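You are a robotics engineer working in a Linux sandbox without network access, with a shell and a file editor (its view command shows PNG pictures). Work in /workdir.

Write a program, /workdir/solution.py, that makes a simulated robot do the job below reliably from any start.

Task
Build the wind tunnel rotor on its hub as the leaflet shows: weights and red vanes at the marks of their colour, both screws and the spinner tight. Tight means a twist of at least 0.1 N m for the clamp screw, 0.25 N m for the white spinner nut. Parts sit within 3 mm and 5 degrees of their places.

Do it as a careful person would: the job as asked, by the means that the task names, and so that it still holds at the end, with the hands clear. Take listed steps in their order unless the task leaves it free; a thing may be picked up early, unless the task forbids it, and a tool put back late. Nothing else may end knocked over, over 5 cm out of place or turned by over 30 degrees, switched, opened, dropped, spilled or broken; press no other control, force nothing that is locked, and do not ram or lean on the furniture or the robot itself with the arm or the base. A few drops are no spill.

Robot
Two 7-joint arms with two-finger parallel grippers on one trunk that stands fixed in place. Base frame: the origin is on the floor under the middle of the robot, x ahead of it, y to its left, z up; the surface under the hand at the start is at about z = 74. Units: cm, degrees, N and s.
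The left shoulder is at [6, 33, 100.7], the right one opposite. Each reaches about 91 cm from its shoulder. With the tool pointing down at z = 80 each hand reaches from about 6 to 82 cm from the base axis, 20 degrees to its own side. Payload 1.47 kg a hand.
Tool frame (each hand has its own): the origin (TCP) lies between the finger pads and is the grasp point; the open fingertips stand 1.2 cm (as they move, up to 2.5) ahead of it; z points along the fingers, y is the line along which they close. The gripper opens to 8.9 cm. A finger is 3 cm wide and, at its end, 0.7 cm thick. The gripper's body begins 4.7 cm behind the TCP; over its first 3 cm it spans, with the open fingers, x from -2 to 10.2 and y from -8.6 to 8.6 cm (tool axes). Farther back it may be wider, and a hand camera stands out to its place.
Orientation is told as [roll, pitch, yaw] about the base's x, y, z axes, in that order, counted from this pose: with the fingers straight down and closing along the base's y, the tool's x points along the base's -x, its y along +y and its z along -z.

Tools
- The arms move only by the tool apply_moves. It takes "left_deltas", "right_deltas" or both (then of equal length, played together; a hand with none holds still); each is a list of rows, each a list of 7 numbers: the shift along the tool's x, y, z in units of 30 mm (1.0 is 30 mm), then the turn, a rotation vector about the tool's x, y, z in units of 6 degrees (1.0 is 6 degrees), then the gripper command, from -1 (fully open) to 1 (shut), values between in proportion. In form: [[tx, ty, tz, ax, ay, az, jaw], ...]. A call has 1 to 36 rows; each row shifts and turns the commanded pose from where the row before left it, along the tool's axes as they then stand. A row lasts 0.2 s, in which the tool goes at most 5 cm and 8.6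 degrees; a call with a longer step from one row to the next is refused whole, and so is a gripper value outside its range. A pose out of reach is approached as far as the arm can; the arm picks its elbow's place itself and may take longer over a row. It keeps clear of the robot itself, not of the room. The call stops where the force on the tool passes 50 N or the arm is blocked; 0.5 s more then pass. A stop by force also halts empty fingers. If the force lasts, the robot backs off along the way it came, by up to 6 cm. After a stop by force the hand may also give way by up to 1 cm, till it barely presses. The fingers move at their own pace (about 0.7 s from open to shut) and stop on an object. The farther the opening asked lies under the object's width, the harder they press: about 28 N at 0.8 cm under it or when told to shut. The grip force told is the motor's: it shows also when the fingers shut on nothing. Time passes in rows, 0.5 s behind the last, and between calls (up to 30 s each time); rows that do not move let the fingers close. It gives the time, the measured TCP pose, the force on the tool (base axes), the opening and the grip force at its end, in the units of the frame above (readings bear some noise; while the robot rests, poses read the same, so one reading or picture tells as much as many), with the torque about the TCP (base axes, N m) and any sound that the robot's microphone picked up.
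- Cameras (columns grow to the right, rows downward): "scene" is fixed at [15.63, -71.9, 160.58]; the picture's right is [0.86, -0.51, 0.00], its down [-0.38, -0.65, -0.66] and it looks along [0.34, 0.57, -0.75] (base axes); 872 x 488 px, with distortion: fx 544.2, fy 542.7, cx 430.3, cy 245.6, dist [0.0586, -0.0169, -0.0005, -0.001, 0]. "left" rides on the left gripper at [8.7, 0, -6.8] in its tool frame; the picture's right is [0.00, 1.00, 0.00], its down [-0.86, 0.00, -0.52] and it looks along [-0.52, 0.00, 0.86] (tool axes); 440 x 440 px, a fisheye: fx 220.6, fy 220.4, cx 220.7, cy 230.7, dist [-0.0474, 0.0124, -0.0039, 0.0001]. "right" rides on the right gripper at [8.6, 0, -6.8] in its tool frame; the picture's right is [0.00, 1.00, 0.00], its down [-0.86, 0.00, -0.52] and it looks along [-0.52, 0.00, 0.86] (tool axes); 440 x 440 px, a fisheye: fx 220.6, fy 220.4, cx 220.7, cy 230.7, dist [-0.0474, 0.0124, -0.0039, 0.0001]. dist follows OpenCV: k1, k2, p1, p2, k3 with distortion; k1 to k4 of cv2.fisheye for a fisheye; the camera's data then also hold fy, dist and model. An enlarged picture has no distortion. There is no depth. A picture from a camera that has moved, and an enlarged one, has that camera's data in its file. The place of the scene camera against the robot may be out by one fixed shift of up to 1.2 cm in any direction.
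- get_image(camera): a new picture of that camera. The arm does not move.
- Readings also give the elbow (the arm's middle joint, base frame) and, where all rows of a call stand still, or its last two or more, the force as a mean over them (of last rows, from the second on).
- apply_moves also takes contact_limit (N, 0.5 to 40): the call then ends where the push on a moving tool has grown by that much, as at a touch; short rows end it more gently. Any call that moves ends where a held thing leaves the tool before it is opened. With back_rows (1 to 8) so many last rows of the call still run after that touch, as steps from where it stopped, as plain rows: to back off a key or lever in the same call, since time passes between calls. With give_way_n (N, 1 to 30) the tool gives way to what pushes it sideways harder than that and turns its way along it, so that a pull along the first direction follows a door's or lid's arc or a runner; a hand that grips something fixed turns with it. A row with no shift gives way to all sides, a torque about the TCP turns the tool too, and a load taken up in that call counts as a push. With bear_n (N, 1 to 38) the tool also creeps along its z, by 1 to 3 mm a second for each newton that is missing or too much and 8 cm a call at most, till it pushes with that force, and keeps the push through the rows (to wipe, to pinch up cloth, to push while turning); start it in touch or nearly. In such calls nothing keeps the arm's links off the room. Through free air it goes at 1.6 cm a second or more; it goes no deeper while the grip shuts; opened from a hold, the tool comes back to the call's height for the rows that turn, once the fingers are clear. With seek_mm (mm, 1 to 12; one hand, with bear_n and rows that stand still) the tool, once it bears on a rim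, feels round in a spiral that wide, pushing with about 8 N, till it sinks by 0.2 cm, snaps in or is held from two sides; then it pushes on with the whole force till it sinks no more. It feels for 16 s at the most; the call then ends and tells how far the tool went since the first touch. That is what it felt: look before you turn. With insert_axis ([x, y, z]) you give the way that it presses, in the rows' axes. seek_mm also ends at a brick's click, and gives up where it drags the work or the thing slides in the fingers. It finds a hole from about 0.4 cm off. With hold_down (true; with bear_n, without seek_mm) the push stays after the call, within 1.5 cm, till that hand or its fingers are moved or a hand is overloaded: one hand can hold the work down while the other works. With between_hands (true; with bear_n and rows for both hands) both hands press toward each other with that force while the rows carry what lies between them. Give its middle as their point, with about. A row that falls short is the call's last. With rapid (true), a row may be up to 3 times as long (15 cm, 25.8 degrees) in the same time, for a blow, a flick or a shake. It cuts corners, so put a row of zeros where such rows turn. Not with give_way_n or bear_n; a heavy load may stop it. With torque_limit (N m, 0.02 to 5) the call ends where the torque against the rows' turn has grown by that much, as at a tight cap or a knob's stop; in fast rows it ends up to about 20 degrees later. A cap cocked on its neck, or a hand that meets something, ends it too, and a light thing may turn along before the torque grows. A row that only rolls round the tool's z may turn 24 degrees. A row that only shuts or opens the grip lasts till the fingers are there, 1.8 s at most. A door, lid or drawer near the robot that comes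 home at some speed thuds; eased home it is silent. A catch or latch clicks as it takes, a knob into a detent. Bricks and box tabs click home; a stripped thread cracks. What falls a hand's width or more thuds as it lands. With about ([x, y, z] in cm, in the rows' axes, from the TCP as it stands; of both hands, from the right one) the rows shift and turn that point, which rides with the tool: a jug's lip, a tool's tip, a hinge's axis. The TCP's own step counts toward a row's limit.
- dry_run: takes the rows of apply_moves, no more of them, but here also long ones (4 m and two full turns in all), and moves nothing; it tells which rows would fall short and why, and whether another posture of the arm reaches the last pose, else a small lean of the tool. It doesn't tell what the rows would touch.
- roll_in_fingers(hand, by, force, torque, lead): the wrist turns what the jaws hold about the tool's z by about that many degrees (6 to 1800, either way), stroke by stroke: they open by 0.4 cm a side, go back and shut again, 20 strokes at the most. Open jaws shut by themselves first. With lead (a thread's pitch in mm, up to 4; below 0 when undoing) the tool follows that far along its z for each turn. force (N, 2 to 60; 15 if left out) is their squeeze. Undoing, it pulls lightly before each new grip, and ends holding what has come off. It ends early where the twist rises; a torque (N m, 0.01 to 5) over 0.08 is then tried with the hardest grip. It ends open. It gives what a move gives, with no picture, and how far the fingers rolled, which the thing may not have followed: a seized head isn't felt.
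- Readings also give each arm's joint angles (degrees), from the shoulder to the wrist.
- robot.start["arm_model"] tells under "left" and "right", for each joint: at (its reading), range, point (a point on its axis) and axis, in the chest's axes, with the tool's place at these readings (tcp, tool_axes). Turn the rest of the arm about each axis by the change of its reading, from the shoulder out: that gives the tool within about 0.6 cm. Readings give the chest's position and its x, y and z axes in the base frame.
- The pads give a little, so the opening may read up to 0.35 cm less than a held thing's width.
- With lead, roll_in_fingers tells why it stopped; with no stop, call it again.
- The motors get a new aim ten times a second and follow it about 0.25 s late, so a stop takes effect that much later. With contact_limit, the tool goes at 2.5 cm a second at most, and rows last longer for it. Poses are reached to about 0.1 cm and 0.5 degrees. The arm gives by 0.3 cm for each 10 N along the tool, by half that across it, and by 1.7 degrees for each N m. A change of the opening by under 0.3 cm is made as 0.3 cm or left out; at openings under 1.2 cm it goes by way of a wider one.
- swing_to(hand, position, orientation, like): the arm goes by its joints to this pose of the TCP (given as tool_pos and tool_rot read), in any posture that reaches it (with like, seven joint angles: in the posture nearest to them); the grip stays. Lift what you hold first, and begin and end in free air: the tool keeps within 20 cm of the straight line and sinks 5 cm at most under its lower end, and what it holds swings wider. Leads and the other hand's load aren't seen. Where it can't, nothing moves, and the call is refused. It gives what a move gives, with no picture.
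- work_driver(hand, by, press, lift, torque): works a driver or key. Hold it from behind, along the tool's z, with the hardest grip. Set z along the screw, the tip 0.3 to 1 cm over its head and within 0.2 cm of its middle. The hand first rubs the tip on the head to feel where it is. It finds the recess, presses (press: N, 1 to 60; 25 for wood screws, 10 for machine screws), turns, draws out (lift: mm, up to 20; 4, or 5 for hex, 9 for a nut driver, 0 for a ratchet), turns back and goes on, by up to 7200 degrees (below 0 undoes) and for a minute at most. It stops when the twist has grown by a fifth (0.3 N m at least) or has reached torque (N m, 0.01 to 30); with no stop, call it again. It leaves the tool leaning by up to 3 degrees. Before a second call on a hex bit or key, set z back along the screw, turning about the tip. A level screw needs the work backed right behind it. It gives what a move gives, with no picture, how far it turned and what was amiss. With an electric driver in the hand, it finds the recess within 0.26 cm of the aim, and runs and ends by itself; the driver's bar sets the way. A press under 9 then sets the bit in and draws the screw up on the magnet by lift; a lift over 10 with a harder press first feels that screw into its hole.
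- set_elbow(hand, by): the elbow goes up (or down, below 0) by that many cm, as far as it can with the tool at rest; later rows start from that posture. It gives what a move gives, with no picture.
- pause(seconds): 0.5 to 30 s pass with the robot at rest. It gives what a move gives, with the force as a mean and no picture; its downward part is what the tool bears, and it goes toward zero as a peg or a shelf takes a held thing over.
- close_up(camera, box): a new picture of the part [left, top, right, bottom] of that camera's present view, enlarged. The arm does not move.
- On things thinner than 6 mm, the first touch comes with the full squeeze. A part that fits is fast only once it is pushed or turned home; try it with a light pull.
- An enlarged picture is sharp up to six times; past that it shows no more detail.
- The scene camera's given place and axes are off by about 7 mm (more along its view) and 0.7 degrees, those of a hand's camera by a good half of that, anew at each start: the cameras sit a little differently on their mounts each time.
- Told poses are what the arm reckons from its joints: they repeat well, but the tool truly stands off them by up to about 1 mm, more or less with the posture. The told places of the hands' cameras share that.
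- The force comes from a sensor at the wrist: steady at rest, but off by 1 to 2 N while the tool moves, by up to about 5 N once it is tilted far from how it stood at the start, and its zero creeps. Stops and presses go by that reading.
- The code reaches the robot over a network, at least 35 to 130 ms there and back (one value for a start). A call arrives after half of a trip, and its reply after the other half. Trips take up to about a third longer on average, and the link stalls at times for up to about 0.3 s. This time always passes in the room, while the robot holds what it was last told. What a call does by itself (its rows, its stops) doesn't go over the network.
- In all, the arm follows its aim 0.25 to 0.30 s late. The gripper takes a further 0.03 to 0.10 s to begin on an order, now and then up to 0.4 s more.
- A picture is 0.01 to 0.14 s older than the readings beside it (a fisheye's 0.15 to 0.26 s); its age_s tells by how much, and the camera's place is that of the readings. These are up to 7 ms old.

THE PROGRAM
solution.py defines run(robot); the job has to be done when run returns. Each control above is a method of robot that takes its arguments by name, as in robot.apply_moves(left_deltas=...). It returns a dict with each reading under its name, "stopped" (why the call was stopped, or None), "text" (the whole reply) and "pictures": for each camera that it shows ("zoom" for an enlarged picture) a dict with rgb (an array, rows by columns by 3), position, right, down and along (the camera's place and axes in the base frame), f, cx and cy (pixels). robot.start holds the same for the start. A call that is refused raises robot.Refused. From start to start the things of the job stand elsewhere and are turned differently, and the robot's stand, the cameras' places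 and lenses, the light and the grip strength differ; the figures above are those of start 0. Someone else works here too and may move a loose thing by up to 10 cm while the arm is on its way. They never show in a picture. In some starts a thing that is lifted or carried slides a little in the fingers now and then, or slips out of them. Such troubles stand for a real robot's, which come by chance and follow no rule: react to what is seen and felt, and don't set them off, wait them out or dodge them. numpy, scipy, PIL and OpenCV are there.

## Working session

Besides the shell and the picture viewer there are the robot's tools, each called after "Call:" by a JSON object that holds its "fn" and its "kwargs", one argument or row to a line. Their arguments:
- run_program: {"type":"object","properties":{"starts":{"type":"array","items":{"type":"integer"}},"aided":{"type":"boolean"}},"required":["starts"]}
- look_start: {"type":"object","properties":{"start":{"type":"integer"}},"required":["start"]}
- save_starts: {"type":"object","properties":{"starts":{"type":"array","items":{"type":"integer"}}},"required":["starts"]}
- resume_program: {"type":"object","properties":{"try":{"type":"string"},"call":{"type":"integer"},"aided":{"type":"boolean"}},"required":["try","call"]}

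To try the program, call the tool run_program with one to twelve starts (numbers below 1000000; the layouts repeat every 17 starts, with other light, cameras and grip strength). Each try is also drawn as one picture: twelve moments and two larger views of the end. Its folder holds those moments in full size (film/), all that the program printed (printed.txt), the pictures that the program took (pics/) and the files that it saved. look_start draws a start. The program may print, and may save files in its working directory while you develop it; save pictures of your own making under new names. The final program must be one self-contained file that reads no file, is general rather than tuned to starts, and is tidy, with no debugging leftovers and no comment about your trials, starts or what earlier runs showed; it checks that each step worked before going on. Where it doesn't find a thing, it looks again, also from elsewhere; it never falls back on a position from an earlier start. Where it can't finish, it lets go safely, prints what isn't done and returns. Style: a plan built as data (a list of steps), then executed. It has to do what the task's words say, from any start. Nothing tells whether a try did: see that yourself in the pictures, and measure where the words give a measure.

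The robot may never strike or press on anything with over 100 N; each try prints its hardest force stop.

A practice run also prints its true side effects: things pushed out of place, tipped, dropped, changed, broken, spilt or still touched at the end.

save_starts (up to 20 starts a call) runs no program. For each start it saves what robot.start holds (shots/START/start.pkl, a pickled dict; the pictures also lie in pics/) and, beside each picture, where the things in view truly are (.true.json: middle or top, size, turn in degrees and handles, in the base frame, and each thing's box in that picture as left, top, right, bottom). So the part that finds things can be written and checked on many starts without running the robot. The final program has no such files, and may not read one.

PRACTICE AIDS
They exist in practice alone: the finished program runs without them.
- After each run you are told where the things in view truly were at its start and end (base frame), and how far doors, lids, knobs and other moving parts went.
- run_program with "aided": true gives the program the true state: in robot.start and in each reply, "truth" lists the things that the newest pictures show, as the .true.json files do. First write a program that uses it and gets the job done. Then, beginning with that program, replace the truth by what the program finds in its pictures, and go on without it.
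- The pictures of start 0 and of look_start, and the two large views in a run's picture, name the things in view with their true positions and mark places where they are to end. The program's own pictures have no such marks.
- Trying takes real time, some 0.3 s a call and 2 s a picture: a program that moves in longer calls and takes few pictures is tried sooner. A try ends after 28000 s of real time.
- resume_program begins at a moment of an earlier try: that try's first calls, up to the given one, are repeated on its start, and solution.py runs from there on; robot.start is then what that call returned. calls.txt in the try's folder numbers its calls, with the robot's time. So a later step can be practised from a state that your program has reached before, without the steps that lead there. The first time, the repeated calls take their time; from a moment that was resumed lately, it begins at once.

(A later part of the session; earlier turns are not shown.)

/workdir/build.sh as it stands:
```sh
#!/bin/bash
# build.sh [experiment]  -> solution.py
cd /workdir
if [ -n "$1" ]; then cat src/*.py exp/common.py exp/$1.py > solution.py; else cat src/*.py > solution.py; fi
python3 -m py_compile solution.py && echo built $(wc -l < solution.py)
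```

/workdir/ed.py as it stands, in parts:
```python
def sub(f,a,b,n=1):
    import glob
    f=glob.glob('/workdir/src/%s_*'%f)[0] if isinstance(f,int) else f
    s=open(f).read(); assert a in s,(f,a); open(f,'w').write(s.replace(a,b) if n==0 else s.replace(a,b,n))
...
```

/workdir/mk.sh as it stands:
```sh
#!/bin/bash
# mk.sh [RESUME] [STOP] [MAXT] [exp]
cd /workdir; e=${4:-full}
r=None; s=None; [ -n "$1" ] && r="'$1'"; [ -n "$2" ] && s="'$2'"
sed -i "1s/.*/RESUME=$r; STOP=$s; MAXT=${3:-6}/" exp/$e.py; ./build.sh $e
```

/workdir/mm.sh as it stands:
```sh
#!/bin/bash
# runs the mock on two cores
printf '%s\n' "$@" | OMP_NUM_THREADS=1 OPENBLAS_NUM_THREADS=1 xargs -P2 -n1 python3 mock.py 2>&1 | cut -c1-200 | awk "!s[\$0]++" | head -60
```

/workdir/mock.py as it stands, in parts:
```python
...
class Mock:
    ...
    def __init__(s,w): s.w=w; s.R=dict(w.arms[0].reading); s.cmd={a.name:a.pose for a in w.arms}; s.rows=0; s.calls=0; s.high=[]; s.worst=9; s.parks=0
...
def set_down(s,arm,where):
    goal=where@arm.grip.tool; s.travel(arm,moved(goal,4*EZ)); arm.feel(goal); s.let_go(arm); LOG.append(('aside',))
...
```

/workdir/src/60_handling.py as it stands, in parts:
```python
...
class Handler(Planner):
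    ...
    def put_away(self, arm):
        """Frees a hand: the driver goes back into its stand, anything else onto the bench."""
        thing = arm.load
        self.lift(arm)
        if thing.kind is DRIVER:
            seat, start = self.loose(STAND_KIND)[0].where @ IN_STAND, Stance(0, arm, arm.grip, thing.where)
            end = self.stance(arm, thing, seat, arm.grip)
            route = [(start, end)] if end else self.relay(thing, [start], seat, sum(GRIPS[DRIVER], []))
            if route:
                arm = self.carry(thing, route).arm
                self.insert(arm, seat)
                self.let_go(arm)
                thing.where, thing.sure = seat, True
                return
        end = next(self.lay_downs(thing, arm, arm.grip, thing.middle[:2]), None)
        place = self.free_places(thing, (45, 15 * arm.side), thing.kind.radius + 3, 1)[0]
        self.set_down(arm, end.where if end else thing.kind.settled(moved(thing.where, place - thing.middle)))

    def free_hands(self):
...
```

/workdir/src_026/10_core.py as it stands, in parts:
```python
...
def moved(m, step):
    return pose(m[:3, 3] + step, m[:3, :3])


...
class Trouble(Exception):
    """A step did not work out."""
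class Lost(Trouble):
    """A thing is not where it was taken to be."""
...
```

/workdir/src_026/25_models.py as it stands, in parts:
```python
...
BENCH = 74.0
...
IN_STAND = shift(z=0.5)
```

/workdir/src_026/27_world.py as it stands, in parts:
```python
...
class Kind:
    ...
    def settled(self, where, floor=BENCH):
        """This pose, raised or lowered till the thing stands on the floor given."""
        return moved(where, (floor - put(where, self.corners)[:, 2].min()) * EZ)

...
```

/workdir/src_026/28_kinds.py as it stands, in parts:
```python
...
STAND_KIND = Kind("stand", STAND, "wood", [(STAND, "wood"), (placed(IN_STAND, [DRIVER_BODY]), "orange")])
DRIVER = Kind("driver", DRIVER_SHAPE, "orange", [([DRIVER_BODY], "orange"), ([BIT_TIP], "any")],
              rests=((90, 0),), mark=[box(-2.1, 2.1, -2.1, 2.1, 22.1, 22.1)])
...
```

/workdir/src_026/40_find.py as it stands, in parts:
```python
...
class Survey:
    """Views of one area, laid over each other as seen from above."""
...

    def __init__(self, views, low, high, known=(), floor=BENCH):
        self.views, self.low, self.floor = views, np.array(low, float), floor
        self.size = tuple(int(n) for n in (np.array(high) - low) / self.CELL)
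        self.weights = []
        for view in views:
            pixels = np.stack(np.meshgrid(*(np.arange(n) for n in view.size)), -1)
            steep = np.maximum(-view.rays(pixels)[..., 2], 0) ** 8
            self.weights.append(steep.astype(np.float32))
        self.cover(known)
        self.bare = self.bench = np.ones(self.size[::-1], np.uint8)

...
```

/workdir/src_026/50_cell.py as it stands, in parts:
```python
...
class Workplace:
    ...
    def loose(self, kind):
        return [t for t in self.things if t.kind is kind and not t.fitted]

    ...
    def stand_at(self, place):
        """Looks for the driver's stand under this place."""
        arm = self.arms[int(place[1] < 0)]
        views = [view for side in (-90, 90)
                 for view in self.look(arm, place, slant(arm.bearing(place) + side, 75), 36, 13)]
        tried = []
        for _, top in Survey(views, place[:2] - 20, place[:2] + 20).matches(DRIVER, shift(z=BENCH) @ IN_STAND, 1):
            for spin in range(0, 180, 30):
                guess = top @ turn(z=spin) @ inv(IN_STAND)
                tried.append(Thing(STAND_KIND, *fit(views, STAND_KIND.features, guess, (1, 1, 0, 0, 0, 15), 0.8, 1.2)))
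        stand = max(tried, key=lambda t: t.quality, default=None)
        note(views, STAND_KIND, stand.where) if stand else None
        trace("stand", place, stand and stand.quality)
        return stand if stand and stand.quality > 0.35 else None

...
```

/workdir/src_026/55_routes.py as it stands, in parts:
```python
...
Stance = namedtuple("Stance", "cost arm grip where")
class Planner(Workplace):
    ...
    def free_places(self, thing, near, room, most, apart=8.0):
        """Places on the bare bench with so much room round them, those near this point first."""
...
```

```bash
cd /workdir && cat src/30_arm.py; cat exp/full.py exp/common.py
```

```text
# ------------------------------------------------------------------ an arm

def line(start, goal, step=3.0):
    """The poses of a straight path, one for each row."""
    far, angle = gap(start, goal)
    n = max(1, math.ceil(max(far / step, angle / min(8.0, 3 * step + 1))))
    return [between(start, goal, k / n) for k in range(1, n + 1)]


def through(corners, step):
    """The poses of a path that goes straight from corner to corner."""
    return [where for a, b in zip(corners, corners[1:]) if gap(a, b)[0] > 1e-6 for where in line(a, b, step)]


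class Arm:
    """One arm with its gripper and camera."""

    def __init__(self, robot, name):
        start = robot.start
        self.robot, self.name, self.reading = robot, name, start
        self.side = 1.0 if name == "left" else -1.0
        chest = pose(start["chest position"], np.array(start["chest axes"], float).T)
        self.chain = Chain(start["arm_model"][name], chest)
        self.home = upright((33, 45 * self.side, 114), 180 + 20 * self.side)
        self.aim, self.opening = self.pose, FULL_OPENING
        self.lens = start["pictures"][name]
        self.mount, self.fix = inv(self.pose) @ View(self.lens).told, np.eye(4)
        self.balance = np.ones(3, np.float32)
        self.hub = None                     # the hub's pose as this arm reckons it
        self.load, self.grip = None, None   # what it holds, and how

    def read(self, what):
        return np.array(self.reading[f"{self.name}_{what}"], float)

    @property
    def pose(self):
        r = Rotation.from_euler("xyz", self.read("tool_rot"), degrees=True).as_matrix()
        return pose(self.read("tool_pos"), r @ DOWN)

    @property
    def width(self):
        return float(self.read("gripper_width"))

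    @property
    def joints(self):
        return self.read("joint angles")

    @property
    def camera(self):
        """The camera's pose in the tool's frame."""
        return self.mount @ self.fix

    @property
    def skin(self):
        """Points on the hand and on its load, in the tool's frame."""
        points = hand(round(max(self.width, self.opening), 1)).skin
        return np.vstack([points, carried(inv(self.grip.tool), self.load.kind.skin)]) if self.load else points

    @property
    def bulk(self):
        """The hand, its load and the forearm, as things that the other arm has to avoid."""
        return [Thing(hand(round(self.width, 1)), self.pose), Thing(FOREARM, self.chain.forearm(self.joints)),
                *([self.load] if self.load else [])]

    def bearing(self, point):
        return heading(np.asarray(point) - self.chain.shoulder)

    def posture(self, goal):
        """Joint angles for this pose if it is within easy reach, else None."""
        q = self.chain.solve(goal)
        return q if q is not None and abs(q[6]) < 160 else None

    def has_strayed(self):
        """Whether the joints have drifted far from the posture that the plans count on."""
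        q = self.chain.solve(self.aim)
        return q is not None and np.abs(q - self.joints).max() > 60

    # Moving.

    def follow(self, path, **options):
        """Plays a list of poses. Returns why it was stopped, or None."""
        jaw = float(np.clip(1 - 2 * self.opening / FULL_OPENING, -1, 1))
        for i in range(0, len(path), 36):
            part = path[i:i + 36]
            steps = [inv(a) @ b for a, b in zip([self.aim] + part, part)]
            rows = [[*map(float, step[:3, 3] / 3), *map(float, rotv(step) / 6), jaw] for step in steps]
            self.reading = self.robot.apply_moves(**{self.name + "_deltas": rows}, **options)
            stopped = self.reading["stopped"]
            self.aim = self.pose if stopped else part[-1]
            self.keep_track()
            if stopped:
                return stopped
        return None

    def keep_track(self):
        """Notes where the load is now, or that it is gone."""
        if self.load:
            self.load.where = self.pose @ inv(self.grip.tool)
            if self.width < 0.4 * self.grip.width:
                thing, self.load = self.load, None
                thing.sure = False
                raise Trouble(f"the {thing.kind.name} slipped out of the {self.name} hand")

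    def call(self, control, **arguments):
        """Runs one of the robot's own routines with this hand. Returns its report."""
        self.reading = getattr(self.robot, control)(hand=self.name, **arguments)
        self.aim = self.pose
        self.keep_track()
        return self.reading["text"]

    def go(self, path, within=0.3):
        """Moves through free air, and corrects the end till it is within so many cm."""
        goal, idle = path[-1], self.read("force")
        for _ in range(4):
            if self.follow(path + [goal]) or norm(self.read("force") - idle) > 10:
                self.relax()
                raise Trouble(f"the {self.name} arm met something on its way")
            far, angle = gap(self.pose, goal)
            self.aim = between(self.aim, self.pose, 1.0 if far > 0.2 or angle > 1 else 0.6)
            if far < within and angle < 0.4 + 4 * within:
                return
            path = line(self.aim, goal)
        if far > within + 0.3 or angle > 3:
            raise Trouble(f"the {self.name} arm fell {far:.1f} cm and {angle:.0f} degrees short")

    def move(self, goal, step=3.0, within=0.3):
        self.go(line(self.aim, goal, step), within)

    def feel(self, goal, force=4.0, step=0.4, via=None):
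        """Moves toward the goal till it touches something. Returns how far short it ended."""
        via = between(self.aim, goal, 0.1) if via is None else via
        way = unit(goal[:3, 3] - via[:3, 3])
        self.follow(line(self.aim, via, step) + line(via, goal, step) + [goal], contact_limit=force)
        return float((goal[:3, 3] - self.pose[:3, 3]) @ way)

    def sink(self, height, gently=False):
        """Goes straight down till it touches something. Returns how far above this height that was."""
        beyond, force, step = (0.12, 2.5, 0.1) if gently else (0.7, 4.0, 0.3)
        self.feel(moved(self.aim, (height - beyond - self.aim[2, 3]) * EZ), force, step)
        return self.pose[2, 3] - height

    def relax(self):
        """Ends a push: a move that is stopped at once takes the arm's aim back to where it stands."""
        self.follow([moved(self.aim, 0.4 * unit(self.read("force")))], contact_limit=1)
        self.aim = self.pose

    def push(self, height, force):
        """Presses down till the tool is at this height or bears this force. Returns the height reached.

        The arm gives sideways under the load; that is made up for, so that the push stays straight.
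        What sticks under the full force is rocked a little, as it may be cocked in its hole.
        """
        start, idle, sways = self.pose, self.read("force"), [0, 45]
        for _ in range(30):
            load = self.read("force") - idle
            stuck = load[2] > force - 2
            if self.pose[2, 3] < height or stuck and not sways:
                break
            step = (start - self.pose)[:3, 3] + 0.03 * load
            step[2] = -min(0.35, (force - load[2]) / 25)
            path = line(self.aim, moved(self.aim, step), 0.12)
            if stuck:
                first = sways.pop()
                path += through([path[-1], *(moved(path[-1], ray(first + a, 0.15)) for a in (0, 180, 90, 270)), path[-1]], 0.1)
            if self.follow(path):
                break
        reached = self.pose[2, 3]
        self.follow(line(self.aim, between(self.aim, self.pose, 0.85), 0.5))
        self.relax()
        return reached

    def seek(self, radius):
        """Feels round for a hole under the load."""
        down = self.aim[:3, :3].T @ -EZ
        if not self.follow([self.aim] * 3, bear_n=8, seek_mm=10 * radius, insert_axis=down.tolist()):
            self.relax()

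    def open(self, opening):
        self.opening = min(opening, FULL_OPENING)
        self.follow([self.aim] * 3)

    def glide(self, start, goal, step=3.0):
        """A straight path on which the wrist turns the way that its joints allow."""
        q0, q1 = self.joints, self.chain.solve(goal, margin=0)
        if q1 is None:
            return line(start, goal, step)
        e0, e1 = (rotv(inv(self.chain.forward(q)[0]) @ p) for q, p in ((q0, start), (q1, goal)))
        fine = [start]
        for s in np.linspace(0, 1, 13)[1:]:
            r = self.chain.forward(q0 + (q1 - q0) * s)[0][:3, :3] @ rotm(e0 + (e1 - e0) * s)
            fine += line(fine[-1], pose(start[:3, 3] * (1 - s) + goal[:3, 3] * s, r), 0.4)
        rows = [start]
        for here, after in zip(fine[1:], fine[2:]):
            far, angle = gap(rows[-1], after)
            if far > step or angle > 8.3:
                rows.append(here)
        return rows[1:] + [goal]

    def swing(self, goal):
        """Goes by the joints, into the posture that the plans count on."""
        q = self.posture(goal)
        if np.abs(q - self.joints).max() > 15:
            angles = Rotation.from_matrix(goal[:3, :3] @ DOWN).as_euler("xyz", degrees=True)
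            with contextlib.suppress(self.robot.Refused):
                self.call("swing_to", position=goal[:3, 3].tolist(), orientation=angles.tolist(), like=q.tolist())

    # Looking.

    def close_up(self, points, border=0.0):
        """An enlarged picture that holds these points and a border (cm) round them."""
        c = put(inv(self.pose @ self.camera), np.atleast_2d(points))
        depth = np.maximum(c[:, 2:], 1.0)
        low, high = ((c[:, :2] - border) / depth).min(0), ((c[:, :2] + border) / depth).max(0)
        part = self.box_for(np.clip((low + high) / 2, -1.1, 1.1), np.clip((high - low).max() / 2, 0.165, 1.2))
        view = View(self.robot.close_up(camera=self.name, box=part)["pictures"]["zoom"], self.fix)
        view.balance, view.tool = self.balance, view.told @ inv(self.mount)
        view.fingers = placed(view.tool, finger_pieces(self.width) + [PALM])
        return view

    def box_for(self, middle, half):
        """The part of the fisheye picture whose enlargement is this square of the image plane."""
        lens, s, one = self.lens, np.linspace(-1, 1, 9), np.ones(9)

        def side(x, y):
            xy = middle + half * np.c_[x, y]
            r = np.maximum(np.linalg.norm(xy, axis=1, keepdims=True), 1e-9)
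            bent = sum(k * np.arctan(r) ** (2 * i + 1) for i, k in enumerate([1, *lens["dist"]]))
            return xy * bent / r * (lens["f"], lens["fy"]) + (lens["cx"], lens["cy"])
        low = np.array([side(-one, s)[:, 0].max(), side(s, -one)[:, 1].max()])
        high = np.array([side(one, s)[:, 0].min(), side(s, one)[:, 1].min()])
        centre, last = (low + high) / 2, np.array(lens["rgb"].shape[1::-1]) - 1
        corners = np.clip([np.minimum(low, centre - 12), np.maximum(high, centre + 12)], 0, last)
        return [int(round(v)) for v in corners.ravel()]

    def viewpoints(self, target, toward, distance):
        """Tool poses that put the camera at this distance from the target, the likeliest first.

        toward is the wanted direction from the target to the camera.
        """
        bearing, choices = self.bearing(target), []
        leans = [(0, 0), *itertools.product((15, 30, 45), range(0, 360, 45))]
        for (lean, aside), spin in itertools.product(leans, range(-135, 136, 15)):
            r = rotm(ray(bearing + aside - 90, lean)) @ rotm((0, 0, bearing + 180 + spin)) @ DOWN
            for sight in (12, 22, 32):
                look = rotm((0, -sight, 0)) @ EZ
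                miss = math.degrees(math.acos(np.clip(-(r @ look) @ unit(toward), -1, 1)))
                cost = miss + 0.4 * lean - 4 * (r[:, 0] @ self.aim[:3, 0])
                choices.append((cost, pose(target - r @ (self.camera[:3, 3] + look * distance), r)))
        return [where for _, where in sorted(choices, key=lambda c: c[0])]
RESUME=None; STOP=None; MAXT=14
def run(robot):
    w=begin(robot,Job,RESUME); W.append(w)
    try:
        if w.hub is None: w.unfold(); w.take_stock()
        plan=make_plan(w.hub,w.blue_holes); execute(robot,w,plan)
        for arm in w.arms: w.park(arm)
        print('left',[s.name for s in plan if not s.check(w,s.kind,s.seat)][:2])
    except Exception as e:
        print('stop' if isinstance(e,KeyError) and e.args==('stop',) else traceback.format_exc()[-900:])
    finally:
        dump(); pickle.dump(SHOTS,open('shots.pkl','wb')); print('real',int(time.time()-T0),'cpu',int(time.process_time()))


# ==== development harness ====
import pickle, time, copyreg, os, sys, traceback
np.set_printoptions(precision=2,suppress=True,linewidth=170)
SHOTS=[]; LOG=[]; T0=time.time(); RB=[None]
KINDS={k.name:k for k in list(globals().values()) if isinstance(k,Kind)}
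class Rec:
    def __init__(s,r): s.r=r; s.n=0; s.start=r.start; s.Refused=r.Refused; s.t=0; RB[0]=s; s.last=r.start
    def __getattr__(s,name):
        def f(**k):
            try: out=getattr(s.r,name)(**k)
            except s.Refused as e:
                LOG.append(f'   refused {name} {e}'); raise
            if s.n>globals().get('MAXN',1600) or time.time()-T0>globals().get('MAXR',5000): raise KeyError('stop')
            s.n+=1; s.t=out.get('time_s',s.t); s.last=out
            o={a:b for a,b in k.items() if 'deltas' not in a}
            if name!='close_up':
                h=k.get('hand') or ('left' if 'left_deltas' in k else 'right')
                LOG.append(f"   #{s.n} {name[:5]} {h[0]} {len(k.get(h+'_deltas',[]))} {o if name!='swing_to' else ''} p{out[h+'_tool_pos']} r{out[h+'_tool_rot']} F{out[h+'_force']} T{out[h+'_wrist_torque']} w{out[h+'_gripper_width']} g{out[h+'_gripper_force']} q{np.round(out[h+'_joint angles']).astype(int).tolist()} {out['stopped'] or ''} "+' | '.join(l for l in out['text'].split('\n') if not l.startswith(('left_','right_','time_s','chest'))))
            return out
        return f
W=[]
def trace(*a):
    if a[0]=='STEP':
        checkpoint(W[0]); dump()
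        if a[1]==globals().get('STOP'): raise KeyError('stop')
    if a[0]=='TROUBLE' and sum('TROUBLE' in l for l in LOG)>=globals().get('MAXT',99): LOG.append('[ '+str(a)); raise KeyError('stop')
    LOG.append(f'[{RB[0].n} {RB[0].t:.0f}s r{time.time()-T0:.0f} p{len(SHOTS)}] '+' '.join(('%.2f'%x if isinstance(x,float) else str(x)) for x in a))
_close_up=Arm.close_up
def _cu(arm,points,border=0.0):
    v=_close_up(arm,points,border)
    tag='/'.join(f.name for f in traceback.extract_stack()[-4:-1])
    SHOTS.append(dict(tag=tag,png=cv2.imencode('.jpg',v.rgb,[cv2.IMWRITE_JPEG_QUALITY,97,cv2.IMWRITE_JPEG_SAMPLING_FACTOR,cv2.IMWRITE_JPEG_SAMPLING_FACTOR_444])[1],told=v.told,f=v.f,centre=v.centre,model=None,dist=None,tool=arm.pose,hand=arm.name,mount=arm.mount,width=arm.width,q=arm.read('joint angles'),fix=arm.fix,balance=arm.balance,call=RB[0].n,truth=RB[0].last.get('truth'),fits=[]))
    v.shot=SHOTS[-1]
    return v
Arm.close_up=_cu
def note(views,kind,where):
    for v in views: v.shot['fits'].append((kind.name,where))
def state(w):
    return dict(things=[(t.kind.name,t.where,t.fitted,t.quality,t.sure,t.tight) for t in w.things],arms=[dict(aim=a.aim,opening=a.opening,mount=a.mount,fix=a.fix,balance=a.balance,hub=a.hub,grip=a.grip and (a.grip.tool,a.grip.width,a.grip.play,a.grip.cost),load=w.things.index(a.load) if a.load else None) for a in w.arms],
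        rounds=w.rounds,hub=w.hub,blue=getattr(w,'blue_holes',None),survey=w.survey and (w.survey.low,cv2.imencode('.png',w.survey.bare)[1],cv2.imencode('.png',w.survey.bench)[1]))
def restore(w,s):
    w.things=[]
    for k,p,f,q,u,t in s['things']: w.things.append(Thing(KINDS[k],p,q,u)); w.things[-1].fitted=f; w.things[-1].tight=t
    for a,d in zip(w.arms,s['arms']):
        a.__dict__.update(d); a.grip=a.grip and Grip(*a.grip); a.load=None if d['load'] is None else w.things[d['load']]
    w.rounds=s['rounds']; w.hub=s['hub']; w.blue_holes=s['blue']
    if s['survey']:
        w.survey=Survey.__new__(Survey); w.survey.low=s['survey'][0]; w.survey.bare,w.survey.bench=(cv2.imdecode(x,0) for x in s['survey'][1:])
STATES={}
def checkpoint(w):
    STATES[RB[0].n]=dict(pickle.loads(pickle.dumps(state(w))),t=RB[0].t)
def dump():
    pickle.dump(dict(STATES,start=RB[0].start),open('states.pkl','wb')); open('log.txt','w').write('\n'.join(LOG)+'\n')
def begin(robot,cls,resume=None):
    """a fresh workplace, or the one of a checkpoint if this is a resumed try"""
    r=Rec(robot)
    if robot.start.get('time_s',0)==0: return cls(r)
    S=pickle.load(open(f'/workdir/runs/{resume}/states.pkl','rb')); now=robot.start; r.start=S.pop('start')
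    n=min(S,key=lambda k:abs(S[k]['t']-now['time_s'])); w=cls(r); restore(w,S[n]); r.n=n
    for a in w.arms: a.reading=now
    return w
```

```bash
cd /workdir && cat ed.py && python3 - <<'E'
from ed import *
sub(60,'''        if thing.kind is DRIVER:
            seat, start = self.loose(STAND_KIND)[0].where @ IN_STAND, Stance(0, arm, arm.grip, thing.where)
''','''        for stand in self.loose(STAND_KIND) if thing.kind is DRIVER else ():
            seat, start = stand.where @ IN_STAND, Stance(0, arm, arm.grip, thing.where)
''')
sub(60,'''        place = self.free_places(thing, (45, 15 * arm.side), thing.kind.radius + 3, 1)[0]
        self.set_down(arm, end.where if end else thing.kind.settled(moved(thing.where, place - thing.middle)))
''','''        places = self.free_places(thing, (45, 15 * arm.side), thing.kind.radius + 3, 1)
        if not end and not places:
            raise Trouble(f"there is no free place for the {thing.kind.name}")
        self.set_down(arm, end.where if end else thing.kind.settled(moved(thing.where, places[0] - thing.middle)))
''')
sub(40,'''    def __init__(self, views, low, high, known=(), floor=BENCH):
''','''    def __init__(self, views, low, high, known=(), floor=BENCH):
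        if not views:
            raise Lost("no camera gets a view of the place")
''')
sub(50,'''        tried = []
        for _, top in Survey(views,''','''        if not views:
            return None
        tried = []
        for _, top in Survey(views,''')
E
./mm.sh 3 && ./mk.sh "" "" 14
```

```text
def sub(f,a,b,n=1):
    import glob
    f=glob.glob('/workdir/src/%s_*'%f)[0] if isinstance(f,int) else f
    s=open(f).read(); assert a in s,(f,a); open(f,'w').write(s.replace(a,b) if n==0 else s.replace(a,b,n))
def cut(f,a,b,new):
    """replaces from a up to (not including) b"""
    import glob
    f=glob.glob('/workdir/src/%s_*'%f)[0] if isinstance(f,int) else f
    s=open(f).read(); i=s.index(a); j=s.index(b,i+1) if b else len(s); open(f,'w').write(s[:i]+new+s[j:])
3 ok 48s calls 394 rows 4406 swings 14 aside 2 forearm 5.0 high [ 6. 14.]
built 2545
```

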